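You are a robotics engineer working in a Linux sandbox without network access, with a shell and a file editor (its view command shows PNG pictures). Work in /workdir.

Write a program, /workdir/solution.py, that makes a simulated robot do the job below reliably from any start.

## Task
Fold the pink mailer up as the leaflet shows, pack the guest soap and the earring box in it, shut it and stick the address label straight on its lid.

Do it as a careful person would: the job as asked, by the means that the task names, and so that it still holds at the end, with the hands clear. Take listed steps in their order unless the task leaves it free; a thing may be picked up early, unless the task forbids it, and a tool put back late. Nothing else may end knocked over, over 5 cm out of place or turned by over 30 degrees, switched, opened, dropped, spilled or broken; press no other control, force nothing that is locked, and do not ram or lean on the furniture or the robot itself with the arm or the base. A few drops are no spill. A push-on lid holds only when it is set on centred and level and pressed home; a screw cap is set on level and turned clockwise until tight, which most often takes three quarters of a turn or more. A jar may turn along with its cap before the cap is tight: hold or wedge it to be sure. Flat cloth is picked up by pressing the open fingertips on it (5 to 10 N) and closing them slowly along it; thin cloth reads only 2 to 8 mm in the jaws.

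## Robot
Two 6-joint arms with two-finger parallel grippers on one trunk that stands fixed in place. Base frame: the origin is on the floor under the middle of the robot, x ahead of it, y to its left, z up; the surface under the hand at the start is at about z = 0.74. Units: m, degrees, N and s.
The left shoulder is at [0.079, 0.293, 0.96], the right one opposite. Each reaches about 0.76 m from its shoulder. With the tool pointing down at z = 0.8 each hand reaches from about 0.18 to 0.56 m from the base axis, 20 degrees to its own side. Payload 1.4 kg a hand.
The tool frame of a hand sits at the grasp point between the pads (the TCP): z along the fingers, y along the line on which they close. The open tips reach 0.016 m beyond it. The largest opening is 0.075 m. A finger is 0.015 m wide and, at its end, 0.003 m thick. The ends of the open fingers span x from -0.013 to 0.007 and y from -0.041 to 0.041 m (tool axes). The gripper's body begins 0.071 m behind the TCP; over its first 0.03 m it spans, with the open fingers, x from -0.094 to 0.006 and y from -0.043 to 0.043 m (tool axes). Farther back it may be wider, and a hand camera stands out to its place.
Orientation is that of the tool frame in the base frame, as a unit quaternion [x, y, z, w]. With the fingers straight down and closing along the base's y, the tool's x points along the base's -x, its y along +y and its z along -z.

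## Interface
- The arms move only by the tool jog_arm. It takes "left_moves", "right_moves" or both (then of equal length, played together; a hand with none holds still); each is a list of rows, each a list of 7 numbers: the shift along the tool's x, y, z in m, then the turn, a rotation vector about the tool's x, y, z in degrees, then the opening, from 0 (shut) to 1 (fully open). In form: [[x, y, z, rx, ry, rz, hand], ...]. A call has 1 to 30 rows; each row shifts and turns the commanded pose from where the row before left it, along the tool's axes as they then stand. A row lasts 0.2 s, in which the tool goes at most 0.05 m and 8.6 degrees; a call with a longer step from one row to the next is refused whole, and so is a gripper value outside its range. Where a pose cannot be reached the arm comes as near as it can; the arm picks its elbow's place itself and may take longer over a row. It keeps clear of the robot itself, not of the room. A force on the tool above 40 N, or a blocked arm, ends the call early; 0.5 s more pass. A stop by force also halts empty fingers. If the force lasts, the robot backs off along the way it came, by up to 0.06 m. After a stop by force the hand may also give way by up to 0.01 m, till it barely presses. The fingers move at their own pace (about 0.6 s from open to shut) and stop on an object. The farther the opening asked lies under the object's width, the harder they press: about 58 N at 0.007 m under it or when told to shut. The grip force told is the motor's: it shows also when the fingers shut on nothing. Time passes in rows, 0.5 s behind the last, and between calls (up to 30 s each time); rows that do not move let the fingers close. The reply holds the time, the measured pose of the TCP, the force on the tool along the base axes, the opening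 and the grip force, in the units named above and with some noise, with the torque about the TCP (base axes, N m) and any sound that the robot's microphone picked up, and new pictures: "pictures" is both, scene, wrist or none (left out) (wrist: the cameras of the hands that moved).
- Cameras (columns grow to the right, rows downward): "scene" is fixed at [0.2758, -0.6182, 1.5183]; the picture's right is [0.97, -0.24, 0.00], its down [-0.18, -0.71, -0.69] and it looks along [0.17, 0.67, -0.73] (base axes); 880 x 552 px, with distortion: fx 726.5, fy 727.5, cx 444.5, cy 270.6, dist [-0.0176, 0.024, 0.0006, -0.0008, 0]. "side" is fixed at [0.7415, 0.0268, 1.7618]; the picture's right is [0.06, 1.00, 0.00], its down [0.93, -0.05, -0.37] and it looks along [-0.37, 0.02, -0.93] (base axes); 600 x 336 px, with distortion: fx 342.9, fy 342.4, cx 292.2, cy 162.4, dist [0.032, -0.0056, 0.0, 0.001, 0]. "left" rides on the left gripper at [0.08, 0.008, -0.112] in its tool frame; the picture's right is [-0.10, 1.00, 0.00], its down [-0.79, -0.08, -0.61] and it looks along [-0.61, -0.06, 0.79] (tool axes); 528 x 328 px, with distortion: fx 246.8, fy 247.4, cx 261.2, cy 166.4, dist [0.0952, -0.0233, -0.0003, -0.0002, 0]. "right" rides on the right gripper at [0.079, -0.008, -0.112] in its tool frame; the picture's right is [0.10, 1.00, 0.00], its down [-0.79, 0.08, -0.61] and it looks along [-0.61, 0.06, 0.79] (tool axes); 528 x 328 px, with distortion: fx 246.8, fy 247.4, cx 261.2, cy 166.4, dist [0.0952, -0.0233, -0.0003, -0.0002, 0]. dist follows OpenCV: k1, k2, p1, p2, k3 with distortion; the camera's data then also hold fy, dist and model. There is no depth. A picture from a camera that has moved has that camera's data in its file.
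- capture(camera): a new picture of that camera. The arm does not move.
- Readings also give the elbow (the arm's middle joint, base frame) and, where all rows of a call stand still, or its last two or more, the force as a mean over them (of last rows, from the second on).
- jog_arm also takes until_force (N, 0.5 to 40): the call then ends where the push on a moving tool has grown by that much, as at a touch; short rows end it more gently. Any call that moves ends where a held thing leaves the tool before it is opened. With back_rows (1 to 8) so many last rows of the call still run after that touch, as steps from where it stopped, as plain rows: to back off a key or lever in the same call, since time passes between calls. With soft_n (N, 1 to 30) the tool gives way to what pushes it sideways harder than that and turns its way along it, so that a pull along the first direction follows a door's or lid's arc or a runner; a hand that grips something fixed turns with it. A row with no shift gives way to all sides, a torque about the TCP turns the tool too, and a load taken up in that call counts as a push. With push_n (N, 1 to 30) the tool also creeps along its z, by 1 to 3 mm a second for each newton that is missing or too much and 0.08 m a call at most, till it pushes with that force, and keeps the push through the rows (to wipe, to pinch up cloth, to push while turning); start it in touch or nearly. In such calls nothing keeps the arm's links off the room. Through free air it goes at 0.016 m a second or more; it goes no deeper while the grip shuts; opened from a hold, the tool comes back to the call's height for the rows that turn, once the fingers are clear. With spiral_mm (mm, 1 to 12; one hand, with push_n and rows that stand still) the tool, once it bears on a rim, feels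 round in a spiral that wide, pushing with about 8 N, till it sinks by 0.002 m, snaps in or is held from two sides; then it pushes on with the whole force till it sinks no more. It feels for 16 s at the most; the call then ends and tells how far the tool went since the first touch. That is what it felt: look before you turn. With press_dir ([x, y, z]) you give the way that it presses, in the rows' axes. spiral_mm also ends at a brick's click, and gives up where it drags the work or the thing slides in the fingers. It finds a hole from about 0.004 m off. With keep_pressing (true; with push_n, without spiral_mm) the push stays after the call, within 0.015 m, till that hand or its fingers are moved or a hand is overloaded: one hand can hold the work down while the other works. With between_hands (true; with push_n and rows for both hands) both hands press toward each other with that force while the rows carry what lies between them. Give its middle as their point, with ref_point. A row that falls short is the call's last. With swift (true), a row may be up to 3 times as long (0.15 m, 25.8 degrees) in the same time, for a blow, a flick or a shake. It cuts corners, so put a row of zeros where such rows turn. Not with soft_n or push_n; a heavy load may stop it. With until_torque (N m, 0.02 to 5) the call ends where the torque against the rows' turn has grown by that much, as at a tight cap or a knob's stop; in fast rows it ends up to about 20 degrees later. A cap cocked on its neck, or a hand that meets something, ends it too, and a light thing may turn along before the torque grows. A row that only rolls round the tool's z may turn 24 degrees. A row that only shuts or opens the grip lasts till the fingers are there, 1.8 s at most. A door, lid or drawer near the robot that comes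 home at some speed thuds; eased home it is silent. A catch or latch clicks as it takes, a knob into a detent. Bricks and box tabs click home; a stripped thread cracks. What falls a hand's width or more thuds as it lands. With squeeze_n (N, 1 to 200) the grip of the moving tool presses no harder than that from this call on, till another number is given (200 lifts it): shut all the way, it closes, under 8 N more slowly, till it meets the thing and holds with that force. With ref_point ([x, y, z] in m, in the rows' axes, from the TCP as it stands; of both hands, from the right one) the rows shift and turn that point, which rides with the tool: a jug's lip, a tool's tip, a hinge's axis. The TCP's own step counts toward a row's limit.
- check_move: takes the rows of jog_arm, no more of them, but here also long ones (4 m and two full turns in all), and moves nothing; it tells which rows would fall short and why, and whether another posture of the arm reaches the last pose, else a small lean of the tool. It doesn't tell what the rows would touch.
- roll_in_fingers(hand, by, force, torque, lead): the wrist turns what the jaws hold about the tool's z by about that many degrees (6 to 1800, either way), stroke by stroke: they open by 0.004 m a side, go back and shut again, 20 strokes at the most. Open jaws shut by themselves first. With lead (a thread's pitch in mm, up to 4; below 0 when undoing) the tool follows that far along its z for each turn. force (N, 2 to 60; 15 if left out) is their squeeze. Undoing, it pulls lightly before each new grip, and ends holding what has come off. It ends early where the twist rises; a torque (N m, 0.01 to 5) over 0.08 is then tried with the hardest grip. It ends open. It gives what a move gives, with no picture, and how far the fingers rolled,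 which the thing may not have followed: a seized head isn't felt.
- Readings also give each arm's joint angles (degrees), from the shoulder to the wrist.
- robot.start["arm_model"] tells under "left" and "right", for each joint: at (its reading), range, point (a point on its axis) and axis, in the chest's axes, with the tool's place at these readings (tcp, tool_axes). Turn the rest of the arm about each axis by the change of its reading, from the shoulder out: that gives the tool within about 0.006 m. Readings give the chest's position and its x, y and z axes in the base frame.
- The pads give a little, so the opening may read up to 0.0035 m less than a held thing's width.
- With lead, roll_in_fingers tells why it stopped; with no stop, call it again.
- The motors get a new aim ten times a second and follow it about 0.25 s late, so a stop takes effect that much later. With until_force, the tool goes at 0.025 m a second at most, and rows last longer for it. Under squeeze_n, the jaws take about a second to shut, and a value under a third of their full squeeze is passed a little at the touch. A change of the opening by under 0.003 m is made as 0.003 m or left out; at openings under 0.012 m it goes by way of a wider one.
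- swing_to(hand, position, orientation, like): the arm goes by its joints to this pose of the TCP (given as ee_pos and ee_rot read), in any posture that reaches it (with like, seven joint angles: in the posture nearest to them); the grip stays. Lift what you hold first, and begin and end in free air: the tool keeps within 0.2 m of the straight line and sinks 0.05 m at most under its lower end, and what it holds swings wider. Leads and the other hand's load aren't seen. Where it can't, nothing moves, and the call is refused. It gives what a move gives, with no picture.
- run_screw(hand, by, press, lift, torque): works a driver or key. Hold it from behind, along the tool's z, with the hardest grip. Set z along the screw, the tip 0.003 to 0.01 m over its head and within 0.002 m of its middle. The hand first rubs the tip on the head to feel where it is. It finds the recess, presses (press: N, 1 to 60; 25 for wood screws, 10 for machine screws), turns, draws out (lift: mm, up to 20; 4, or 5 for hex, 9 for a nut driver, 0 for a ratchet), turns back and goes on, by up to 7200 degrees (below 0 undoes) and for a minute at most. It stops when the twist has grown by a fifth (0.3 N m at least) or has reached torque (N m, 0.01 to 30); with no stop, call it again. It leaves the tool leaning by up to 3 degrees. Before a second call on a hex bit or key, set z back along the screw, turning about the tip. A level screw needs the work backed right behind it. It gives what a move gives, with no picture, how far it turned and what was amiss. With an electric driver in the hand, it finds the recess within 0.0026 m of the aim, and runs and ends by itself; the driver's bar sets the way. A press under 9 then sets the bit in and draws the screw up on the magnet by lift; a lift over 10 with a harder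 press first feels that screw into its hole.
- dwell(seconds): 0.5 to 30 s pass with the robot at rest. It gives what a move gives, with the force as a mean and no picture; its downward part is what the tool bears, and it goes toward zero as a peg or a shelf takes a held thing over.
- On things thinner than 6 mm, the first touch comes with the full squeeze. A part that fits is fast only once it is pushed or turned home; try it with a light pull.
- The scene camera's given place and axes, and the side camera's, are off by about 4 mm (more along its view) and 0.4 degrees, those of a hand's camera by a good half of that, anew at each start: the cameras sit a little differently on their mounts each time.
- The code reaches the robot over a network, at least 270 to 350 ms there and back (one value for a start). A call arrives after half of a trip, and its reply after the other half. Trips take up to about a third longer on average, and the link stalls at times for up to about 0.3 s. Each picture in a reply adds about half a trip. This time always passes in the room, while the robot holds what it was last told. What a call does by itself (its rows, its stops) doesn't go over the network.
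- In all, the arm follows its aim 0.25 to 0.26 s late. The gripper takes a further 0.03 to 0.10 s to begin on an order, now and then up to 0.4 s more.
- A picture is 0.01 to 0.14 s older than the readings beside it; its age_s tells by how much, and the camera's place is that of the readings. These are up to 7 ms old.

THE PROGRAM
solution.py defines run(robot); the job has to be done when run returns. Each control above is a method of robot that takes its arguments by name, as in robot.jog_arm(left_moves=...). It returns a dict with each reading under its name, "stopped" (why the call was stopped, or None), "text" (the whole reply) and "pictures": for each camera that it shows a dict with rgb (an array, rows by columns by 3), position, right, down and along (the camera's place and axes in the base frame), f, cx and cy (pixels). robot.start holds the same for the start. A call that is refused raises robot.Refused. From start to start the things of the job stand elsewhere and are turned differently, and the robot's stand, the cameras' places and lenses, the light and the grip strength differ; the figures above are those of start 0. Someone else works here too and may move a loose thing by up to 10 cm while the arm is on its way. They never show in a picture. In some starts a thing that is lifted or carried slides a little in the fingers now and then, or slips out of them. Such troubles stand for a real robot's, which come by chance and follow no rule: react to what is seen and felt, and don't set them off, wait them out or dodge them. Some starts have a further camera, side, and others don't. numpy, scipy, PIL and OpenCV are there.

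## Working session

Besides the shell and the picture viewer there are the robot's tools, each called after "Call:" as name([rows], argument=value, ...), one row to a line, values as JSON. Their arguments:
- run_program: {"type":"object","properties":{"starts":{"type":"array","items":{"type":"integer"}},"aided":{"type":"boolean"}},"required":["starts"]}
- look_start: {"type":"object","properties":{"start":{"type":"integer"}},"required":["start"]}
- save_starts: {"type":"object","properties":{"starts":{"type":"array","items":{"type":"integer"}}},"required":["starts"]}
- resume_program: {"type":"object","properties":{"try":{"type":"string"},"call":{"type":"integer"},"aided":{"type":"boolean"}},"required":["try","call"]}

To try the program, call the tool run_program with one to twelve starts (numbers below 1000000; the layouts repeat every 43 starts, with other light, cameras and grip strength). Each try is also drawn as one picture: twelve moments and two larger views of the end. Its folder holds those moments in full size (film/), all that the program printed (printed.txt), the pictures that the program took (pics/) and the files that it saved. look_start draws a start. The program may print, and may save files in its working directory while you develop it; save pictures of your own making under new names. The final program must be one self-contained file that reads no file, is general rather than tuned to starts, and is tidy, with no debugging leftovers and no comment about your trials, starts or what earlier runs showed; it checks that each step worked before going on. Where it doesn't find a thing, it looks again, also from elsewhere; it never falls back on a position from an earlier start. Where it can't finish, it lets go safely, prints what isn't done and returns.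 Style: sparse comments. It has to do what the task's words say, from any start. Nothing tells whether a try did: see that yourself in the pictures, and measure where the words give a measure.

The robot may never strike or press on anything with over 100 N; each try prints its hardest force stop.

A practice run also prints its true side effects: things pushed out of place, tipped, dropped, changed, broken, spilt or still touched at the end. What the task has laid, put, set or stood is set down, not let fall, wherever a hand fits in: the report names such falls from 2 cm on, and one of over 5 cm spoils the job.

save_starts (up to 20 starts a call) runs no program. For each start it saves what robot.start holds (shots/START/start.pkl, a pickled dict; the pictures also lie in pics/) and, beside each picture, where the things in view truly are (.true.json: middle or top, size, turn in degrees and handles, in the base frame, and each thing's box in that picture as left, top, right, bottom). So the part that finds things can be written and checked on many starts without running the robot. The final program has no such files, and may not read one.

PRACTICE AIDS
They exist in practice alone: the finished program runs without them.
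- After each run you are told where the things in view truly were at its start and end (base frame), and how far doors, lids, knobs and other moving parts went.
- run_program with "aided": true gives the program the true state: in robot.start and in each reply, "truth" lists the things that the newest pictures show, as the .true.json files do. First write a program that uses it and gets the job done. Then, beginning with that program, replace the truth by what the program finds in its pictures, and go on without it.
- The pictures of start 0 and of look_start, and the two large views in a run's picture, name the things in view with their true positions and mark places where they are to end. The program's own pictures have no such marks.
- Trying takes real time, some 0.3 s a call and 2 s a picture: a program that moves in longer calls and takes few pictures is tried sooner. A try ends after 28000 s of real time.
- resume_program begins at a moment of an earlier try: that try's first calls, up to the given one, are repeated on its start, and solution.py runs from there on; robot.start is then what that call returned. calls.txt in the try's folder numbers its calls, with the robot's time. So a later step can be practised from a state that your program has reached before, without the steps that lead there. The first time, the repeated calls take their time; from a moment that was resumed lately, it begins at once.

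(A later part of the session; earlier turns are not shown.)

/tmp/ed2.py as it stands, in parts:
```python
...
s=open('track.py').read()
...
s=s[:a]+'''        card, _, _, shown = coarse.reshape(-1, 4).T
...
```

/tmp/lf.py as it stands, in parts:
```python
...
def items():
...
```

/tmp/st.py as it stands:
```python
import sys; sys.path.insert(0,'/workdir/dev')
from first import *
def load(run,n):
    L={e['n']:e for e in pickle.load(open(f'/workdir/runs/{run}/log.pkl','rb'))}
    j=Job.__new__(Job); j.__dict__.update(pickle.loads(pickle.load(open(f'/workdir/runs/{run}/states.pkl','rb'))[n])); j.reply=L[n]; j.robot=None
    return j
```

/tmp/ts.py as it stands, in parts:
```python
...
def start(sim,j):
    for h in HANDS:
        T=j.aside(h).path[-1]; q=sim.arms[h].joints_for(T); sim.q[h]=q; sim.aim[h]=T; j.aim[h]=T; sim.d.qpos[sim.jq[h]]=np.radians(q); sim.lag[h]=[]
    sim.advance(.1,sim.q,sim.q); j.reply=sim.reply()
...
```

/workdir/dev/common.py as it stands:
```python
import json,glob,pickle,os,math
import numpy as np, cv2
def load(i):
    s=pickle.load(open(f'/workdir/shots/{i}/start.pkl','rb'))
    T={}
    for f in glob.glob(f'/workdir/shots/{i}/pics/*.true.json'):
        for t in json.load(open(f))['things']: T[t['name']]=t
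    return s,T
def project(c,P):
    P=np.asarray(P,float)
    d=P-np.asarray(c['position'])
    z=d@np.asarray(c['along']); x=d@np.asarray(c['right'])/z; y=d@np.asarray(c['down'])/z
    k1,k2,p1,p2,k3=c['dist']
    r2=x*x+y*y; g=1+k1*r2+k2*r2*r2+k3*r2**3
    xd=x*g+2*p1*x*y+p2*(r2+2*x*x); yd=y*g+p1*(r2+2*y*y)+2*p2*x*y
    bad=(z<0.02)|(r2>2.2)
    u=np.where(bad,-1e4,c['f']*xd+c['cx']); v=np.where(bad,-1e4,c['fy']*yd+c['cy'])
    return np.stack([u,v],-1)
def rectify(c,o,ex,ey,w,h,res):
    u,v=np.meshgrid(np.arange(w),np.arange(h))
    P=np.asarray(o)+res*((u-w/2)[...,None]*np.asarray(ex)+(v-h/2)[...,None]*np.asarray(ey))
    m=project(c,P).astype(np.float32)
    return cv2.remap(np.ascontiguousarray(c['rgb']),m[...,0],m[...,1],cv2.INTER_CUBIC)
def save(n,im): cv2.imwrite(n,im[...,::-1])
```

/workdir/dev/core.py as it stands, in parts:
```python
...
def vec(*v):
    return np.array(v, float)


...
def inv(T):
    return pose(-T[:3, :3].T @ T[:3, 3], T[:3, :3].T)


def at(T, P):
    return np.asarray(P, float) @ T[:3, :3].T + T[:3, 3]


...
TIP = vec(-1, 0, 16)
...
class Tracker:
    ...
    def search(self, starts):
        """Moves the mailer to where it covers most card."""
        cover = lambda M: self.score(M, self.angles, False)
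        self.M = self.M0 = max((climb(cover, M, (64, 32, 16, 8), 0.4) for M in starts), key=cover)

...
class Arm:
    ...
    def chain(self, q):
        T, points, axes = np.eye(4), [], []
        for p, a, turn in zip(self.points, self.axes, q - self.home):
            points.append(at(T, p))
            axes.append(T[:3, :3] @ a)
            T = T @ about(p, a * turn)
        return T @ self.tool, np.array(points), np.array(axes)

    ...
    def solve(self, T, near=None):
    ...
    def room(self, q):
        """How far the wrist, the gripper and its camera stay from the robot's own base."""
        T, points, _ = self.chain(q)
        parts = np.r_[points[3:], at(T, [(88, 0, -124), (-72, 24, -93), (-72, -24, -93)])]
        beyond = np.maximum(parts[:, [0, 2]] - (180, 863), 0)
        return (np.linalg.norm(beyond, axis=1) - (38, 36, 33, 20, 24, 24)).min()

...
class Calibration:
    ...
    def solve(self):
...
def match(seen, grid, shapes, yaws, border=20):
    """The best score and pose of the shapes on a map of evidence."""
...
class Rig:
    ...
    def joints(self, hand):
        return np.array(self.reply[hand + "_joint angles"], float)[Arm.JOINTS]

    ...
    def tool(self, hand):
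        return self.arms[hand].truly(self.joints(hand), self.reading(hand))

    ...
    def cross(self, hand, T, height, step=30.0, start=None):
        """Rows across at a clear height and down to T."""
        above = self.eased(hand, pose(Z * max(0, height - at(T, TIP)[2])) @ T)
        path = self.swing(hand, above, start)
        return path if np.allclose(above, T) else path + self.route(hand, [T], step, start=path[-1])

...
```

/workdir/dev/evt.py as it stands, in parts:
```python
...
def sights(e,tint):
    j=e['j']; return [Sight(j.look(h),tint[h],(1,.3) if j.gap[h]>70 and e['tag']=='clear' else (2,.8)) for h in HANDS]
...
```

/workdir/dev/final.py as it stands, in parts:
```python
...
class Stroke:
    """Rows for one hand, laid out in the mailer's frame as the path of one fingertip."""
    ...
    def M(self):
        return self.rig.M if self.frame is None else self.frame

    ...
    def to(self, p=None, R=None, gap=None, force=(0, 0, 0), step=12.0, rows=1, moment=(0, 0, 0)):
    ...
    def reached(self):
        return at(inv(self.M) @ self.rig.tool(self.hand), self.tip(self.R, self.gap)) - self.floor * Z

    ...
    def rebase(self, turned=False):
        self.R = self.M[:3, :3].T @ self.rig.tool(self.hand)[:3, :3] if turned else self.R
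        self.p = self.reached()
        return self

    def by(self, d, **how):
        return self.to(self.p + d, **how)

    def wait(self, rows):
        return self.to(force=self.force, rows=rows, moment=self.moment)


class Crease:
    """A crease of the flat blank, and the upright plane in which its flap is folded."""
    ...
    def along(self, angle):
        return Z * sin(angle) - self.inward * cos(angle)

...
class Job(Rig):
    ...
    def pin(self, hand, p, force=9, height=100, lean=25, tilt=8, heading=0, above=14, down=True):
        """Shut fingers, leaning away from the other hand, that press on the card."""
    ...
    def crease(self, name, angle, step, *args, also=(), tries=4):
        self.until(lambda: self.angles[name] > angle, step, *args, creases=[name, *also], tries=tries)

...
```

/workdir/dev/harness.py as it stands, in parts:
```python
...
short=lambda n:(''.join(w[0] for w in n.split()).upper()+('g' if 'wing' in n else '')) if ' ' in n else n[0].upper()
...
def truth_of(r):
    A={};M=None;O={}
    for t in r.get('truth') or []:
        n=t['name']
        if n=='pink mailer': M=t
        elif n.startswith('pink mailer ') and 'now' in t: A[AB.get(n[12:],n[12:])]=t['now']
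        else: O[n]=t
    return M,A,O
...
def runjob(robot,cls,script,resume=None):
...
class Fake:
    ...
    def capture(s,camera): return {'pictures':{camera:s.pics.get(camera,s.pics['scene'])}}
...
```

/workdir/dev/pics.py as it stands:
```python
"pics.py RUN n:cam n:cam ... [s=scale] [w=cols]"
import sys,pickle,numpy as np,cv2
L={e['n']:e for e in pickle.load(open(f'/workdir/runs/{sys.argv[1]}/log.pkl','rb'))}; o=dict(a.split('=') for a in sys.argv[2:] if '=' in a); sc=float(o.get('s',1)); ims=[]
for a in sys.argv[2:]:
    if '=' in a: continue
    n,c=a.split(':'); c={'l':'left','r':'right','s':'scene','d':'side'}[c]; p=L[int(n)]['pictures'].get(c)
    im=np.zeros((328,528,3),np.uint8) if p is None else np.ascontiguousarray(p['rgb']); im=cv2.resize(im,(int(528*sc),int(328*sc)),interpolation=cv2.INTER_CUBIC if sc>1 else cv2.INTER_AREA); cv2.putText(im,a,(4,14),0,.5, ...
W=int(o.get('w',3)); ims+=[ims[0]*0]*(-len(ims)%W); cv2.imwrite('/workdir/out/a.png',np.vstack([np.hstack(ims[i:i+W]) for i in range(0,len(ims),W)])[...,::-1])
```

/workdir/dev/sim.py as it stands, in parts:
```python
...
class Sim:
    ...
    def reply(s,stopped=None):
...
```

```bash
cd /workdir; ls runs/062_start218/pics/*.png | sed 's/.*\///; s/.png//' | tr '\n' ' '; cat > /tmp/up.py <<'E'
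import sys,cv2,numpy as np
ims=[]
for a in sys.argv[2:]:
    im=cv2.resize(cv2.imread(f'/workdir/runs/{sys.argv[1]}/pics/{a}.png'),(528,328),interpolation=cv2.INTER_AREA); cv2.putText(im,a,(4,14),0,.5,(0,255,255),1); ims.append(im)
ims+=[ims[0]*0]*(-len(ims)%3); cv2.imwrite('/workdir/out/a.png',np.vstack([np.hstack(ims[i:i+3]) for i in range(0,len(ims),3)]))
E
ls runs/062_start218/film
```

```text
000_left 000_right 000_scene 000_side 001_left 001_right 002_left 002_right 004_left 004_right 005_left 005_right 007_left 007_right 007_scene 008_left 008_right 008_scene 010_left 013_left 014_left 014_right 016_left 026_left 026_right 028_left 038_left 038_right 043_left 043_right 045_left 045_right 048_left 049_right 052_left 052_right 055_left 056_right 057_left 067_left 067_right 071_left 071_right 074_left 074_right 076_left 077_right 080_left 080_right 084_left 084_right 086_left 086_right 089_left 090_right 092_left 092_right 096_left 096_right 099_left 099_right 100_left 100_right 106_left 106_right 108_left 108_right 113_left 113_right 114_left 114_right 120_left 120_right 123_right 124_left 125_right 126_left 130_left 130_right 131_left 131_right 134_right 135_left 138_left 139_right 145_left 145_right 146_left 146_right 150_left 150_right 151_left 151_right 155_left 155_right 157_right 158_left 160_left 160_right 162_left 162_right 165_left 165_right 166_left 166_right 170_left 170_right 174_left 175_right 177_left 177_right 179_left 179_right 180_right 181_left 182_right 183_left 186_left 187_right 188_right 189_left 191_left 192_right 194_left 195_right 198_left 199_right 200_right 201_left 202_right 203_left 207_left 208_right 246_left 247_right 251_right 252_left 297_left 298_right 301_left 301_right 309_right 310_left 314_left 315_right 360_left 361_right 364_left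 364_right 366_left 367_right 369_left 370_right 372_left 374_right 376_left 377_right 378_left 378_right 379_left 379_right 382_left 383_right 385_left 386_right 387_scene 388_left 388_right 390_left 391_right 392_scene 393_left 393_right 395_left 396_right 397_scene 398_left 398_right 00_0s.png
01_31s.png
02_65s.png
03_105s.png
04_148s.png
05_214s.png
06_365s.png
07_509s.png
08_666s.png
09_780s.png
10_896s.png
11_952s.png
```

```bash
cd /workdir; python3 /tmp/up.py 062_start218 179_left 183_left 191_left 198_left 199_right 203_left 207_left 208_right 246_left 247_right 251_right 252_left
```

```text
(no output)
```

View /workdir/out/a.png

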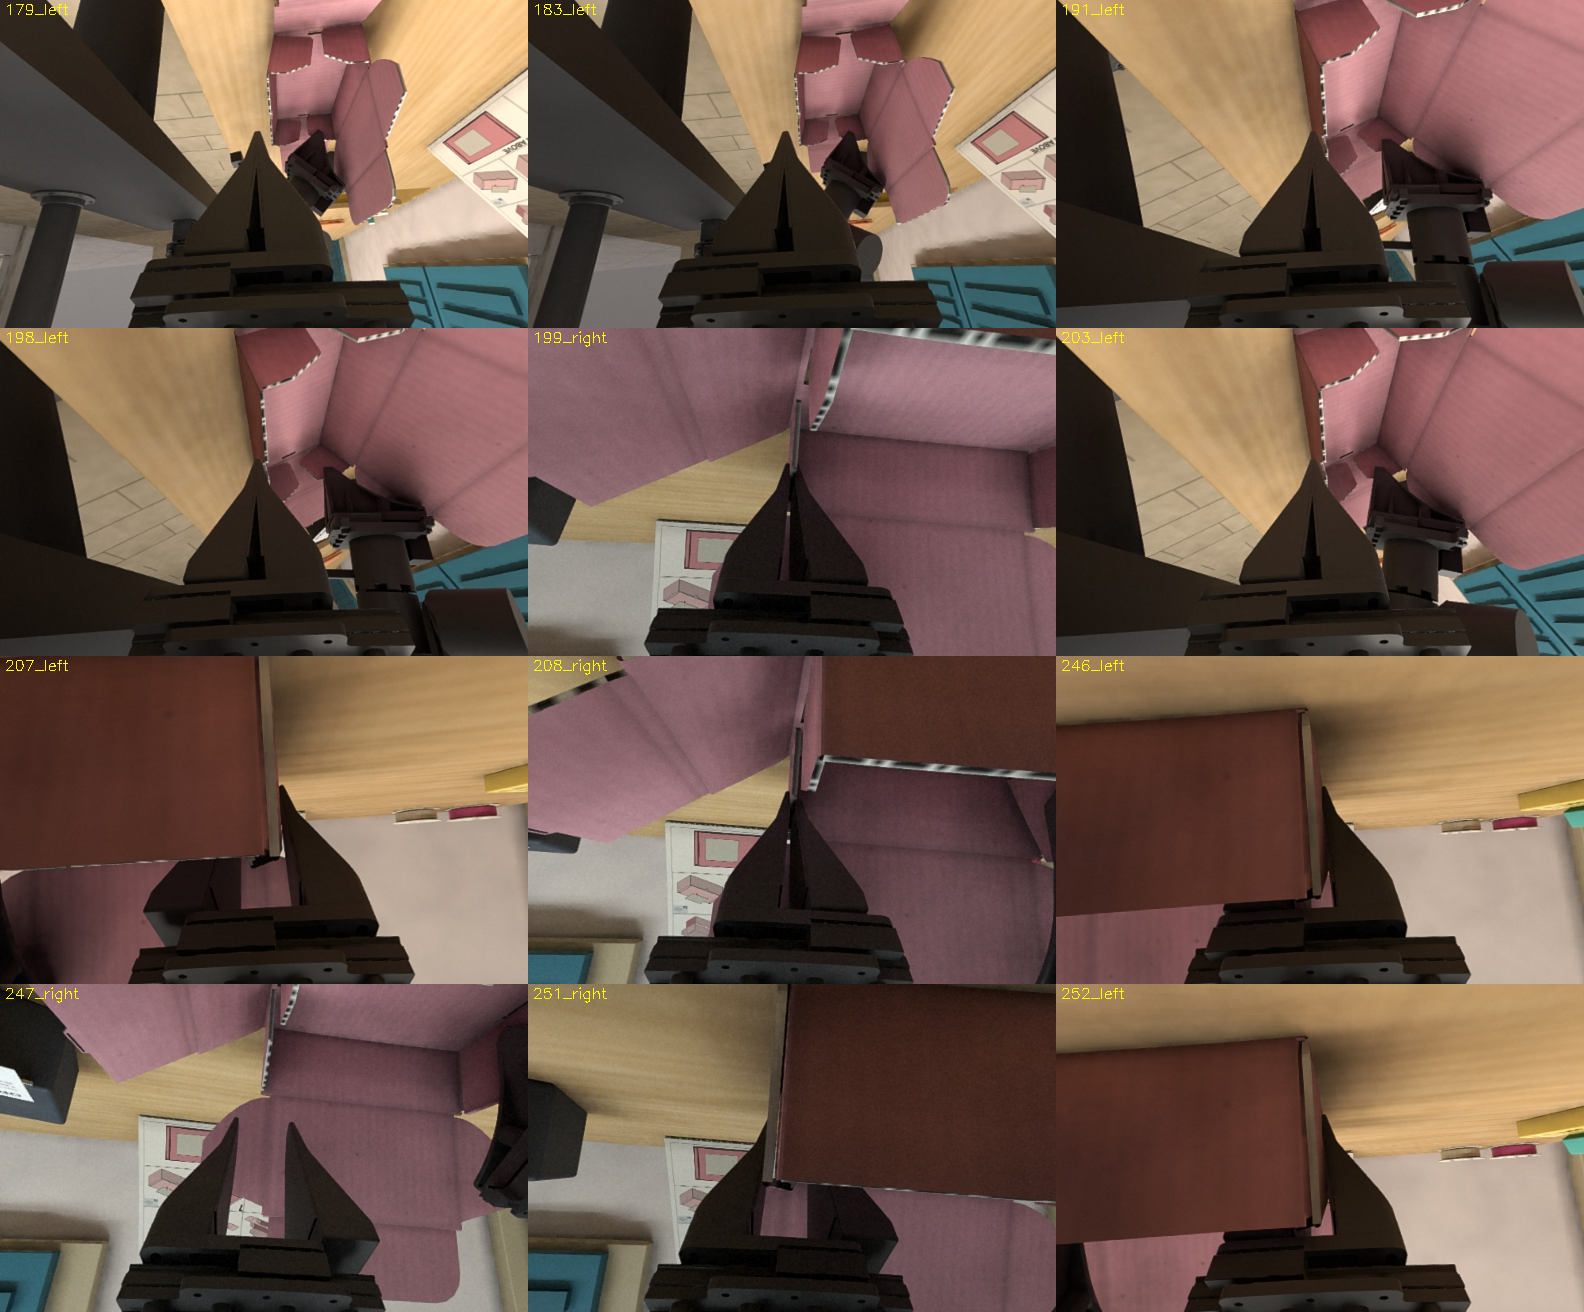

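```bash
cd /workdir; cat > solution.py <<'E'
import sys; sys.path.insert(0,'/workdir/dev')
from harness import *
def run(robot):
    A={}
    for c in ('scene','side','left','right'):
        r=robot.capture(camera=c); M,a,O=truth_of(r); A.update(a)
        if M: print(M)
    print({short(k):round(v,1) for k,v in A.items()})
    print({k:v for k,v in robot.start.items() if k.startswith(('left_ee','right_ee','left_w','right_w','left_c','right_c'))})
E
```

```text
(no output)
```

Call:
resume_program(try="062_start218", call=170, aided=true)

```text
start 218: the program ran to its end; ended at 515 s after 4 calls; force stops 0; side effects: order mailer right back ear is still touched; order mailer left side is still touched; order mailer left inner is still touched; picture: runs/064_start218/film.png
truly, at the start (base frame, m): pink mailer middle [0.505, 0.099, 0.741], turned 38.0 degrees; guest soap middle [0.6, 0.377, 0.749], turned 169.0 degrees; pink mailer inside top [0.503, 0.102, 0.743], turned 38.0 degrees; earring box middle [0.363, 0.381, 0.749], turned -165.0 degrees; address label middle [0.454, -0.205, 0.815], turned -116.0 degrees; pink mailer left inner wall middle [0.355, -0.018, 0.741], turned to -0.0 degrees (shut 90.0, open 0.0); pink mailer left wall top middle [0.381, 0.002, 0.741], turned to -0.0 degrees (shut 90.0, open 0.0); pink mailer left outer wall middle [0.408, 0.023, 0.741], turned to -0.0 degrees (shut 90.0, open 0.0); pink mailer left back ear middle [0.367, 0.094, 0.741], turned to 0.0 degrees (shut 90.0, open 0.0); pink mailer tuck flap middle [0.359, 0.288, 0.741], turned to -0.0 degrees (shut 90.0, open 0.0); pink mailer lid middle [0.406, 0.227, 0.741], turned to -0.0 degrees (shut 90.0, open 0.0); pink mailer left lid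 wing middle [0.323, 0.163, 0.741], turned to 0.0 degrees (shut 90.0, open 0.0); pink mailer left front ear middle [0.466, -0.034, 0.741], turned to -0.0 degrees (shut 90.0, open 0.0); pink mailer back wall middle [0.455, 0.164, 0.741], turned to -0.0 degrees (shut 90.0, open 0.0); pink mailer right lid wing middle [0.488, 0.291, 0.741], turned to 0.0 degrees (shut 90.0, open 0.0); pink mailer right back ear middle [0.545, 0.232, 0.741], turned to 0.0 degrees (shut 90.0, open 0.0)
truly, at the end (base frame, m): pink mailer middle [0.401, 0.109, 0.741], turned -91.0 degrees; guest soap middle [0.542, 0.436, 0.749], turned 162.0 degrees; pink mailer inside top [0.405, 0.109, 0.743], turned -91.0 degrees; earring box middle [0.552, 0.474, 0.76], turned 162.0 degrees; address label middle [0.454, -0.205, 0.815], turned -116.0 degrees; pink mailer left inner wall middle [0.403, 0.196, 0.775], turned to 109.3 degrees (shut 90.0, open 0.0); pink mailer left outer wall middle [0.403, 0.203, 0.772], turned to 89.9 degrees (shut 90.0, open 0.0); pink mailer left back ear middle [0.433, 0.199, 0.772], turned to 89.5 degrees (shut 90.0, open 0.0); pink mailer right back ear middle [0.431, 0.019, 0.772], turned to 89.8 degrees (shut 90.0, open 0.0); pink mailer left wall top middle [0.403, 0.199, 0.804], turned to 70.8 degrees (shut 90.0, open 0.0); pink mailer left front ear middle [0.369, 0.2, 0.774], turned to 89.5 degrees (shut 90.0, open 0.0); pink mailer right outer wall middle [0.399, -0.01, 0.759], turned to 33.6 degrees (shut 90.0, open 0.0); pink mailer right front ear middle [0.366, 0.021, 0.774], turned to 92.5 degrees (shut 90.0, open 0.0); pink mailer right wall top middle [0.399, -0.038, 0.777], turned to 1.0 degrees (shut 90.0, open 0.0); pink mailer right lid wing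 middle [0.458, 0.004, 0.852], turned to 0.1 degrees (shut 90.0, open 0.0); pink mailer right inner wall middle [0.399, -0.064, 0.797], turned to 1.1 degrees (shut 90.0, open 0.0)
truly, parts that move: pink mailer left inner wall turns from 90 (shut) to 0 (open) degrees: -0 at the start, -0 to 111.2 on the way, 109.3 at the end; pink mailer left wall top turns from 90 (shut) to 0 (open) degrees: -0 at the start, -0 to 70.8 on the way, 70.8 at the end; pink mailer left outer wall turns from 90 (shut) to 0 (open) degrees: -0 at the start, -0 to 90.4 on the way, 89.9 at the end; pink mailer left back ear turns from 90 (shut) to 0 (open) degrees: 0 at the start, 0 to 172 on the way, 89.5 at the end; pink mailer tuck flap turns from 90 (shut) to 0 (open) degrees: -0 at the start, -0 to 0.1 on the way, 0.1 at the end; pink mailer lid turns from 90 (shut) to 0 (open) degrees: -0 at the start, -0 to 0.4 on the way, 0.2 at the end; pink mailer left lid wing turns from 90 (shut) to 0 (open) degrees: 0 at the start, 0 to 0.1 on the way, 0.1 at the end; pink mailer left front ear turns from 90 (shut) to 0 (open) degrees: -0 at the start, -1.7 to 172 on the way, 89.5 at the end
{'name': 'pink mailer', 'centre': [0.401, 0.109, 0.741], 'size': [0.186, 0.103, 0.003], 'yaw': -91.0, 'tilt': 0, 'foot_top_z': [0.74, 0.743]}
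{'name': 'pink mailer', 'centre': [0.401, 0.109, 0.741], 'size': [0.186, 0.103, 0.003], 'yaw': -91.0, 'tilt': 0, 'foot_top_z': [0.74, 0.743]}
{'name': 'pink mailer', 'centre': [0.401, 0.109, 0.741], 'size': [0.186, 0.103, 0.003], 'yaw': -91.0, 'tilt': 0, 'foot_top_z': [0.74, 0.743]}
{'name': 'pink mailer', 'centre': [0.401, 0.109, 0.741], 'size': [0.186, 0.103, 0.003], 'yaw': -91.0, 'tilt': 0, 'foot_top_z': [0.74, 0.743]}
{'LI': 109.4, 'LW': 89.9, 'LBE': 89.5, 'RBE': 89.8, 'LT': 70.7, 'LFE': 89.5, 'RW': 33.6, 'RFE': 92.5, 'RT': 1.0, 'RWg': 0.1, 'RI': 1.1}
{'left_ee_pos': [0.4081, 0.1992, 0.7765], 'left_ee_rot': [0.028, 0.919, -0.002, 0.394], 'left_contact_force': [-5.6, 1.3, 16.4], 'left_width': 0.0091, 'right_ee_pos': [0.4104, 0.0339, 0.8048], 'right_ee_rot': [0.014, 0.933, 0.025, 0.358], 'right_contact_force': [-1.8, -1.1, 13.2], 'right_width': 0.0021}
```

```bash
cd /workdir; cp dev/final_062.py solution.py; grep -n -B3 -A4 dwell runs/062_start218/calls.txt | head -40
```

```text
30-30 85.3 s jog_arm
31-31 87.7 s jog_arm
32-32 90.2 s jog_arm
33:33 94.3 s dwell
34-34 94.7 s capture
35-35 95.2 s capture
36-36 97.5 s jog_arm
37-37 100.8 s jog_arm
38:38 105.0 s dwell
39-39 105.3 s capture
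40-40 105.9 s capture
41-41 109.5 s jog_arm
42-42 111.5 s jog_arm
--
51-51 136.9 s jog_arm
52-52 139.7 s jog_arm
53-53 142.4 s jog_arm
54:54 146.6 s dwell
55-55 147.0 s capture
56-56 147.5 s capture
57-57 149.9 s jog_arm
58-58 153.6 s jog_arm
--
61-61 162.5 s jog_arm
62-62 165.3 s jog_arm
63-63 167.8 s jog_arm
64:64 171.9 s dwell
65-65 172.2 s capture
66-66 172.7 s capture
67-67 175.0 s jog_arm
68-68 178.9 s jog_arm
--
106-106 295.2 s capture
107-107 297.6 s jog_arm
108-108 299.6 s jog_arm
109:109 327.5 s dwell
110-110 329.8 s jog_arm
111-111 333.3 s jog_arm
112-112 338.6 s jog_arm
113-113 346.2 s jog_arm
```

```bash
cd /workdir; cat > /tmp/fr.py <<'E'
import sys,pickle,glob,re,numpy as np
for d in sorted(glob.glob('/workdir/runs/05[6-9]_*')+glob.glob('/workdir/runs/06*_*')):
    try: txt=open(d+'/log.txt').read().split('\n')
    except: continue
    out=[]; last=None; prev=0; pt=0
    for l in txt:
        m=re.match(r'(\d+) (\d+)s (\w+):(\d+)',l)
        if not m: continue
        F=re.search(r' F=(-?\d+)',l); F=int(F.group(1)) if F else None; tag=m.group(3); t=int(m.group(2))
        if tag=='let_up' and last=='fold_front': out.append(f'bend{prev} dw{dw}'); pend=1
        if tag=='retreat' and out and out[-1].startswith('bend'): out.append(f'->{F}')
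        if tag=='trim_front' and last!='trim_front': out.append(f't{prev}')
        if tag=='roll_side' and not any(o.startswith('roll') for o in out): out.append(f'roll{F}')
        dw=t-pt; pt=t
        last=tag; prev=F
    if out: print(d[-12:],*out)
E
python3 /tmp/fr.py
```

```text
056_start131 t74 t77 t77 rollNone
056_start134 t77 t80 t80 rollNone
056_start135 bend162 dw8 ->92 t82 roll89
056_start138 bend76 dw8 ->66 bend162 dw8 ->91 t81 roll93
056_start141 bend162 dw8 ->94 t81 roll91
056_start143 bend162 dw8 ->95
056_start146 t78 t83 t83 rollNone
056_start151 t75 t77 t77 rollNone
056_start156 t75 t77 t77 rollNone
056_start158 t75 t77 t77 rollNone
056_start164 bend162 dw8 ->93
056_start169 bend162 dw8 ->92 t82 roll88
057_start170 bend147 dw26 ->88 t79 roll88
057_start171 bend145 dw29 ->86 t81 roll87
057_start172 bend147 dw29 ->88 t81 roll88
057_start176 bend146 dw28 ->87 t73 rollNone
057_start177 bend146 dw29 ->87 t81 rollNone
057_start178 bend151 dw24 ->90 t79 roll90
057_start179 bend146 dw27 ->87 t75 rollNone
057_start182 bend146 dw29 ->87 t81 t86 roll88
059_start183 bend145 dw29 ->86 t80 rollNone
059_start185 bend149 dw29 ->89 t80 roll89
059_start186 bend146 dw26 ->87
059_start187 bend146 dw29 ->87 t80 roll87
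059_start188 bend149 dw29 ->89 t77 rollNone
059_start189 bend138 dw29 ->82 t79 t83 t83 rollNone
059_start190 bend147 dw28 ->88 t82 rollNone
059_start191 bend144 dw29 ->86 t78 t86 t86 rollNone
059_start192 bend146 dw29 ->87 t79 rollNone
059_start193 bend146 dw25 ->87 t81 rollNone
059_start194 bend144 dw29 ->86 t81 rollNone
060_start184 bend146 dw24 ->87 t82 rollNone
060_start186 bend144 dw29 ->86 t70 t86 t86 rollNone
060_start187 bend144 dw29 ->86 t78 rollNone
060_start188 bend149 dw29 ->89 t78 t78 t78 rollNone t81 t81 t81 t89 t89 t89 t88 t89 t87 tNone tNone
060_start192 bend146 dw29 ->87 t78 rollNone
060_start193 bend143 dw28 ->85 t74 t86 t86 rollNone
060_start195 bend145 dw21 ->86 t82 rollNone
060_start196 bend145 dw29 ->86 t80 roll87
060_start197 bend147 dw29 ->88 t79 roll88
060_start198 bend145 dw27 ->86 t82 t85 rollNone
060_start199 bend145 dw26 ->86 t81 rollNone
060_start200 bend147 dw25 ->88 t81 roll88
061_start201 bend148 dw26 ->88 t78 t89 rollNone
061_start202 bend147 dw29 ->88 t78 roll88
061_start203 bend147 dw25 ->88 t81 rollNone
061_start204 bend142 dw29 ->85 t81 t85 t85 t85 rollNone
061_start205 bend143 dw29 ->85 t73 t85 t85 t85 rollNone
061_start206 bend145 dw29 ->86 t78 roll87
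061_start207 bend144 dw29 ->86 t81 t86 rollNone
061_start208 bend147 dw29 ->88 t82 rollNone
061_start209 bend146 dw28 ->87 t71 t87 t87 t87 rollNone
061_start210 bend147 dw27 ->88 t72 t88 t88 t88 rollNone
061_start211 bend145 dw29 ->87 t78 roll87
061_start212 bend145 dw28 ->86 t81 roll87
063_start217 bend146 dw27 ->87 t82 t86 rollNone
063_start218 bend141 dw29 ->84 t80 t84 t84 t84 rollNone
063_start224 bend146 dw29 ->87 t77 rollNone
```

```bash
cd /workdir; for r in 063_start218 059_start189 061_start204 061_start202 063_start224; do python3 dev/show.py $r 'fold_front:|let_up|chase' | sed 's/soap([^)]*) //; s/box([^)]*) //' | grep -A9 -m1 "fold_front" | cut -c1-200; echo; done
```

```text
75 229s fold_front:429 l[-38 -51 26] F[-1 -3 3] w75 M(1,14,1,t17) B=16
78 236s fold_front:439 l[-42 -18 51] F[-3 -7 4] w30 r[30 20 0] F[0 5 20] w0 M(0,20,-4) F=95
81 240s fold_front:447 l[-38 -3 36] F[0 -8 9] w25 r[30 19 1] F[1 2 21] w0 M(2,13,1) F=139 LFE=-9 RFE=-9
82 242s fold_front:448 l[-39 -3 36] F[1 -5 8] w25 M(2,13,1) F=141 LFE=-12 RFE=-12
83 271s fold_front:452 l[-39 -3 35] F[1 -6 7] w25 r[30 20 1] F[1 2 20] w0 M(1,13,1) 
84 273s let_up:374 l[-35 -65 88] F[1 3 -1] w25 r[30 20 1] F[1 1 20] w0 M(1,13,1) F=84 LFE=-1 RFE=-1

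54 174s fold_front:412 l[-37 -44 27] F[0 -2 2] w74 M(17,2,-3,t20) B=19 RBE=90
57 182s fold_front:422 l[-33 -10 58] F[-1 -7 2] w30 r[41 10 3] F[1 2 19] w0 M(13,17,-11) F=101
60 185s fold_front:430 l[-27 -1 42] F[-1 -12 21] w25 r[44 6 3] F[-1 4 16] w0 M(15,8,-3) F=138 LFE=-7 RFE=-7
61 187s fold_front:431 l[-23 -1 43] F[-1 -6 14] w24 M(15,8,-3) 
62 216s fold_front:435 l[-24 0 43] F[0 -8 16] w24 r[44 7 3] F[-1 2 14] w0 M(15,8,-4) 
63 218s let_up:357 l[-33 -66 87] F[0 4 -1] w24 r[45 7 3] F[2 0 17] w0 M(15,8,-4) F=82 LFE=-1 RFE=-1

40 140s fold_front:429 l[-38 -34 28] F[-2 -3 2] w75 M(-1,16,1,t25) B=25
46 152s fold_front:439 l[-41 -13 57] F[-2 -7 4] w31 r[29 23 3] F[-1 1 18] w0 M(-4,21,-4) F=103
49 155s fold_front:447 l[-37 1 41] F[0 -8 8] w25 r[30 20 3] F[0 1 16] w0 M(-2,14,-0) F=141 LFE=-13 RFE=-13
50 157s fold_front:448 l[-37 1 40] F[3 -4 8] w25 M(-2,14,-0) 
51 186s fold_front:452 l[-38 1 40] F[3 -6 7] w25 r[30 21 3] F[0 1 17] w0 M(-3,14,-0) LFE=-17 RFE=-17
52 188s let_up:374 l[-32 -67 91] F[1 3 -2] w25 r[30 21 3] F[0 -1 16] w0 M(-3,14,-0) F=85 LFE=-6 RFE=-6

45 159s fold_front:429 l[-40 -33 26] F[-2 -2 2] w75 M(9,9,-2,t25) B=25 L=6 RW=2 T=2
48 166s fold_front:439 l[-38 -14 53] F[-4 -6 1] w30 r[31 20 5] F[1 5 22] w0 M(8,13,-6) F=110 L=0 RW=0
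51 170s fold_front:447 l[-37 -1 36] F[-2 -8 12] w25 r[32 22 6] F[0 -2 20] w0 M(10,10,-2) F=145 LFE=-21 RFE=-21
52 172s fold_front:448 l[-37 0 35] F[-1 -9 9] w25 M(10,10,-2) LFE=-27 RFE=-27
53 201s fold_front:452 l[-38 1 35] F[1 -6 9] w25 r[31 22 6] F[2 2 20] w0 M(9,10,-2) F=147
54 203s let_up:374 l[-33 -68 87] F[2 2 -1] w25 r[31 22 6] F[1 1 21] w0 M(9,10,-2) F=88 LFE=-13 RFE=-13

92 280s fold_front:429 l[-43 -54 24] F[0 0 3] w74 M(4,13,-1,t23) STOP row 14 L at 40 B=23
TROUBLE stopped in row 14 (left hand): the force on the tool passed its limit at 40 N (the readings 
99 297s fold_front:429 l[-41 -51 20] F[-10 -16 31] w75 M(6,12,-1,t24) 
105 309s fold_front:439 l[-44 -19 48] F[-3 -8 4] w30 r[28 26 3] F[0 5 22] w0 M(1,19,-7) F=100
108 312s fold_front:447 l[-40 -8 32] F[-2 -10 12] w25 r[28 28 5] F[0 -2 17] w0 M(3,13,-1) F=143 LFE=-16 RFE=-16
109 314s fold_front:448 l[-40 -8 31] F[4 -7 12] w25 M(3,13,-1) F=146 LFE=-25 RFE=-25
110 343s fold_front:452 l[-40 -7 31] F[1 -5 10] w25 r[28 28 5] F[0 0 17] w0 M(3,14,-1) LFE=-28 RFE=-28
111 346s let_up:374 l[-32 -69 84] F[3 5 -1] w25 r[28 28 5] F[0 1 18] w0 M(3,14,-1) F=87 LFE=-13 RFE=-13
```

```bash
cd /workdir; cat > /tmp/ff.py <<'E'
exec(open('/tmp/st.py').read())
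for run,ns in (('063_start218',(81,82,83)),('061_start202',(51,52,53)),('061_start204',(49,50,51))):
  for n in ns:
    j=load(run,n); h='left'; arm=j.arms[h]; q=j.joints(h); qa=arm.solve(j.aim[h],q)
    T,P,A=arm.chain(q+arm.error); tip=at(T,vec(-1,-12,16))
    tau=np.radians(qa-q)*arm.STIFFNESS
    J=np.c_[np.cross(A,tip-P)/1000,A]
    w=np.linalg.solve(J,tau); R=j.M[:3,:3].T
    print(run,n,'q',q,'lead',qa-q,'F',R@w[:3],'Mo',np.round(R@w[3:],2),'read',R@np.array(j.reply[h+'_contact_force']),np.round(R@np.array(j.reply[h+'_moment'])*10,1),'room',round(arm.room(qa)))
    print('    tool',at(inv(j.M)@j.tool(h),TIP),'z',(R@j.tool(h)[:3,2])*10,'y',(R@j.tool(h)[:3,1])*10)
E
python3 /tmp/ff.py;  python3 dev/pics.py 063_start218 78:l 78:r 82:l 82:r 83:l 83:r
```

```text
063_start218 81 q [ 16.9  16.9 138.6  -2.5  69.8 -79.1] lead [-0.   0.5 -0.3 -3.4  1.8 -1.3] F [  3.8  14.5 -15.6] Mo [-1.1  0.3 -0.2] read [ 0.4 -7.7  9.2] [-2.7  0.4  0.7] room 134
    tool [-38.2  -3.3  36.4] z [ 4.3  3.2 -8.5] y [-0.   9.4  3.5]
063_start218 82 q [ 16.5  16.9 139.1  -3.3  69.3 -79.6] lead [-0.2  0.2  0.2 -2.8  3.5 -1.6] F [ -0.8  -0.1 -11.2] Mo [ 1.9 -0.2  0.5] read [ 1.2 -4.5  7.8] [-2.6 -1.1  0.2] room 131
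    tool [-39.1  -3.1  35.5] z [ 4.4  3.2 -8.4] y [-0.   9.4  3.5]
063_start218 83 q [ 16.5  17.  139.1  -3.6  69.4 -79.7] lead [-0.2  0.1  0.2 -2.5  3.4 -1.5] F [-1.2 -1.9 -8.1] Mo [ 2.  -0.1  0.5] read [ 0.9 -5.7  7.2] [-2.4 -1.4  0.5] room 131
    tool [-39.3  -2.7  35.4] z [ 4.4  3.2 -8.4] y [-0.   9.3  3.6]
061_start202 51 q [ 49.4  25.  126.1  -8.5  85.5 -47.4] lead [-0.4  0.6  0.2 -1.3  2.4 -2.1] F [  0.3   8.2 -14.7] Mo [ 0.2 -0.5 -0.2] read [-1.6 -8.3 11.9] [-2.9  1.3  1.1] room 88
    tool [-36.6  -0.6  36.2] z [ 4.3  3.3 -8.4] y [-0.1  9.3  3.6]
061_start202 52 q [ 49.1  25.1 126.5  -9.2  84.9 -48. ] lead [-0.4  0.5  0.3  0.5  4.3 -1.9] F [ -1.1   6.3 -11.9] Mo [ 0.3  0.  -0. ] read [-1.1 -8.6  9.3] [-2.6 -0.3  0.7] room 87
    tool [-37.1  -0.2  35.3] z [ 4.4  3.2 -8.4] y [-0.1  9.3  3.6]
061_start202 53 q [ 49.1  25.2 126.3  -9.1  84.9 -48.1] lead [-0.4  0.4  0.5  0.4  4.3 -1.8] F [ -5.6   1.2 -10.6] Mo [ 1.4 -1.   0. ] read [ 1.3 -6.3  8.9] [-2.4 -0.5  0.2] room 87
    tool [-37.6   0.8  34.9] z [ 4.4  3.2 -8.4] y [-0.1  9.3  3.6]
061_start204 49 q [ 33.8  29.2 118.8  -0.1  76.8 -63.6] lead [-0.2  0.7  0.1 -2.2  2.4 -1.3] F [  2.2   8.9 -16.6] Mo [ 0.2 -0.1  0. ] read [-0.5 -8.4  8.3] [-2.5  0.3  0.7] room 163
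    tool [-36.6   0.6  40.6] z [ 4.4  3.3 -8.4] y [-0.   9.3  3.6]
061_start204 50 q [ 33.5  29.2 119.   -0.4  76.4 -63.8] lead [-0.4  0.8 -0.  -0.8  4.  -1.7] F [  3.5  15.  -15.9] Mo [-1.4  0.9 -0.2] read [ 3.3 -4.   7.6] [-2.3 -0.   0.6] room 163
    tool [-37.3   0.8  40.2] z [ 4.4  3.2 -8.4] y [-0.   9.3  3.6]
061_start204 51 q [ 33.4  29.2 119.1  -0.6  76.3 -64. ] lead [-0.3  0.8 -0.1 -0.6  4.1 -1.5] F [  5.8  16.7 -15.3] Mo [-1.9  1.5 -0.1] read [ 3.2 -5.7  7.2] [-1.9 -0.3  0.3] room 163
    tool [-37.6   1.3  40. ] z [ 4.4  3.3 -8.4] y [-0.   9.3  3.6]
```

```bash
cd /workdir; cat > /tmp/fr2.py <<'E'
import sys,pickle,glob,re,numpy as np
for d in sorted(glob.glob('/workdir/runs/06[013]_*')):
    try: S=pickle.load(open(d+'/sights.pkl','rb')); txt=open(d+'/log.txt').read().split('\n')
    except: continue
    F={}; tag={}; cur=None
    for l in txt:
        m=re.match(r'(\d+) (\d+)s (\w+):(\d+)',l)
        if not m: continue
        f=re.search(r' F=(-?\d+)',l); cur=int(f.group(1)) if f else cur; F[int(m.group(1))]=cur; tag[int(m.group(1))]=m.group(3)
    a=[(round(s['angles']['front']),F[s['n']]) for s in S if s['free'] and 'front' in s['unsure']]
    b=[(round(s['angles']['front']),F[s['n']]) for s in S if any(tag.get(s['n']-k)=='trim_front' for k in (1,2))]
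    if a: print(d[-12:],a,b)
E
python3 /tmp/fr2.py
```

```text
060_start184 [(92, 87)] [(86, 87)]
060_start186 [(86, 86)] [(80, 86)]
060_start187 [(88, 86)] [(86, 87)]
060_start188 [(2, 2), (87, 89), (89, 88)] [(78, 78), (78, 78), (78, 78)]
060_start192 [(90, 87)] [(87, 87)]
060_start193 [(87, 85), (74, 74)] [(85, 86), (86, 86), (86, 86)]
060_start195 [(88, 86)] [(87, 87)]
060_start196 [(88, 86)] [(87, 87)]
060_start197 [(89, 88)] [(88, 88)]
060_start198 [(89, 86)] [(85, 85), (88, 87)]
060_start199 [(88, 86)] [(86, 87)]
060_start200 [(90, 88)] [(88, 88)]
061_start201 [(92, 88)] [(84, 89), (88, 89)]
061_start202 [(88, 88)] [(87, 88)]
061_start203 [(91, 88)] [(88, 88)]
061_start204 [(88, 85)] [(84, 85), (85, 85), (85, 85), (85, 85)]
061_start205 [(87, 85)] [(73, 85), (73, 85), (72, 85), (70, 85)]
061_start206 [(88, 86), (77, 78)] [(87, 87)]
061_start207 [(90, 86)] [(86, 86), (86, 86)]
061_start208 [(89, 88)] [(87, 88)]
061_start209 [(87, 87)] [(73, 87), (72, 87), (72, 87), (71, 87)]
061_start210 [(91, 88)] [(74, 88), (73, 88), (72, 88), (71, 88)]
061_start211 [(1, 0), (88, 87)] [(86, 87)]
061_start212 [(-1, 0), (88, 86)] [(86, 87)]
063_start217 [(88, 87)] [(85, 86), (87, 88)]
063_start218 [(85, 84)] [(84, 84), (83, 84), (84, 84), (84, 84)]
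063_start224 [(0, 1), (88, 87)] [(88, 88)]
```

```bash
cd /workdir; python3 dev/show.py 063_start218 70-76 | cut -c1-170; cat > solution.py <<'E'
import sys; sys.path.insert(0,'/workdir/dev')
from first import *
class J(Dev,Job): HELP=False
def exp(j):
    j.robot.force=True; crease=Crease((-40,-51.5),Y,60.5)
    def st(h,gap,side):
        s=Stroke(j,h,j.M[:3,:3].T@j.tool(h)[:3,:3],side,gap); s.p=s.reached(); return s
    a=st('left',25,-Y); pin=st('right',0,(0,0,0)); pin.force=-19*Z; a.force=20*crease.along(240)
    for f in (28,36):
        j.run(a.rebase().to(force=f*crease.along(240),rows=3).wait(2),pin.wait(5))
    j.run(a.to(force=15*crease.along(240),rows=3).wait(2),pin.wait(5))
    j.run(pin.to(rows=2).by(5*Z).by(14*Y).by(-5*Z).to(force=-19*Z,rows=2),a.wait(3))
    for f in (20,28):
        j.run(a.rebase().to(force=f*crease.along(240),rows=3).wait(2),pin.wait(5))
def run(robot): runjob(robot,J,exp,resume=('063_start218',82))
E
```

```text
== 063_start218
 | see 0.79 0.0s [ 1 -3  0]
71 212s crease_back:404 r[88 57 51] F[2 -3 10] w2 M(1,11,1) B=44
72 217s crease_back:407 r[88 62 92] F[0 1 -2] w36 M(-1,16,1,t17) B=16
73 221s retreat:299 M(-1,16,1,t17)  | seeF 0.99 0.2s [ 1 -2  0]
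74 225s watch:249 l[-202 -32 166] F[1 -1 0] w0 r[25 86 3] F[2 -2 14] w0 M(1,12,0,t17)  | see 0.72 0.0s [ 1 -4  0]
75 229s fold_front:429 l[-38 -51 26] F[-1 -3 3] w75 M(1,14,1,t17) 
76 233s watch:249 r[29 18 1] F[1 1 22] w0 M(2,11,1) F=27
```

Call:
resume_program(try="063_start218", call=82, aided=true)

```text
start 218: the program ran to its end; ended at 256 s after 6 calls; force stops 0; side effects: order mailer is still touched; order mailer front is still touched; picture: runs/065_start218/film.png
truly, at the start (base frame, m): pink mailer middle [0.505, 0.099, 0.741], turned 38.0 degrees; guest soap middle [0.6, 0.377, 0.749], turned 169.0 degrees; pink mailer inside top [0.503, 0.102, 0.743], turned 38.0 degrees; earring box middle [0.363, 0.381, 0.749], turned -165.0 degrees; address label middle [0.454, -0.205, 0.815], turned -116.0 degrees; pink mailer left inner wall middle [0.355, -0.018, 0.741], turned to -0.0 degrees (shut 90.0, open 0.0); pink mailer left wall top middle [0.381, 0.002, 0.741], turned to -0.0 degrees (shut 90.0, open 0.0); pink mailer left outer wall middle [0.408, 0.023, 0.741], turned to -0.0 degrees (shut 90.0, open 0.0); pink mailer left back ear middle [0.367, 0.094, 0.741], turned to 0.0 degrees (shut 90.0, open 0.0); pink mailer tuck flap middle [0.359, 0.288, 0.741], turned to -0.0 degrees (shut 90.0, open 0.0); pink mailer lid middle [0.406, 0.227, 0.741], turned to -0.0 degrees (shut 90.0, open 0.0); pink mailer left lid wing middle [0.323, 0.163, 0.741], turned to 0.0 degrees (shut 90.0, open 0.0); pink mailer left front ear middle [0.466, -0.034, 0.741], turned to -0.0 degrees (shut 90.0, open 0.0); pink mailer back wall middle [0.455, 0.164, 0.741], turned to -0.0 degrees (shut 90.0, open 0.0); pink mailer right lid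 wing middle [0.488, 0.291, 0.741], turned to 0.0 degrees (shut 90.0, open 0.0); pink mailer right back ear middle [0.545, 0.232, 0.741], turned to 0.0 degrees (shut 90.0, open 0.0)
truly, at the end (base frame, m): pink mailer middle [0.417, 0.137, 0.741], turned -98.0 degrees; guest soap middle [0.541, 0.437, 0.749], turned 162.0 degrees; pink mailer inside top [0.421, 0.137, 0.743], turned -98.0 degrees; earring box middle [0.395, 0.475, 0.749], turned 161.0 degrees; address label middle [0.454, -0.205, 0.815], turned -116.0 degrees; pink mailer front wall middle [0.391, 0.141, 0.757], turned to 148.1 degrees (shut 90.0, open 0.0); pink mailer left front ear middle [0.398, 0.249, 0.768], turned to -33.8 degrees (shut 90.0, open 0.0); pink mailer back wall middle [0.497, 0.126, 0.75], turned to 15.6 degrees (shut 90.0, open 0.0); pink mailer right back ear middle [0.478, 0.038, 0.771], turned to 89.5 degrees (shut 90.0, open 0.0); pink mailer left outer wall middle [0.434, 0.26, 0.742], turned to 0.0 degrees (shut 90.0, open 0.0); pink mailer right outer wall middle [0.4, 0.014, 0.742], turned to 0.0 degrees (shut 90.0, open 0.0); pink mailer right front ear middle [0.369, 0.034, 0.768], turned to -33.8 degrees (shut 90.0, open 0.0); pink mailer left back ear middle [0.502, 0.216, 0.771], turned to 90.5 degrees (shut 90.0, open 0.0); pink mailer left wall top middle [0.438, 0.294, 0.742], turned to -0.0 degrees (shut 90.0, open 0.0); pink mailer right wall top middle [0.396, -0.019, 0.742], turned to -0.0 degrees (shut 90.0, open 0.0); pink mailer lid middle [0.574, 0.116, 0.771], turned to 0.0 degrees (shut 90.0, open 0.0)
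truly, parts that move: pink mailer left inner wall turns from 90 (shut) to 0 (open) degrees: -0 at the start, -0 to -0 on the way, 0 at the end; pink mailer left wall top turns from 90 (shut) to 0 (open) degrees: -0 at the start, -0 to -0 on the way, -0 at the end; pink mailer left outer wall turns from 90 (shut) to 0 (open) degrees: -0 at the start, -0 to 0.8 on the way, 0 at the end; pink mailer left back ear turns from 90 (shut) to 0 (open) degrees: 0 at the start, 0 to 172 on the way, 90.5 at the end; pink mailer tuck flap turns from 90 (shut) to 0 (open) degrees: -0 at the start, -0 to -0 on the way, 0 at the end; pink mailer lid turns from 90 (shut) to 0 (open) degrees: -0 at the start, -0 to 0.4 on the way, 0 at the end; pink mailer left lid wing turns from 90 (shut) to 0 (open) degrees: 0 at the start, 0 to 0.1 on the way, 0.1 at the end; pink mailer left front ear turns from 90 (shut) to 0 (open) degrees: -0 at the start, -37 to -0 on the way, -33.8 at the end
```

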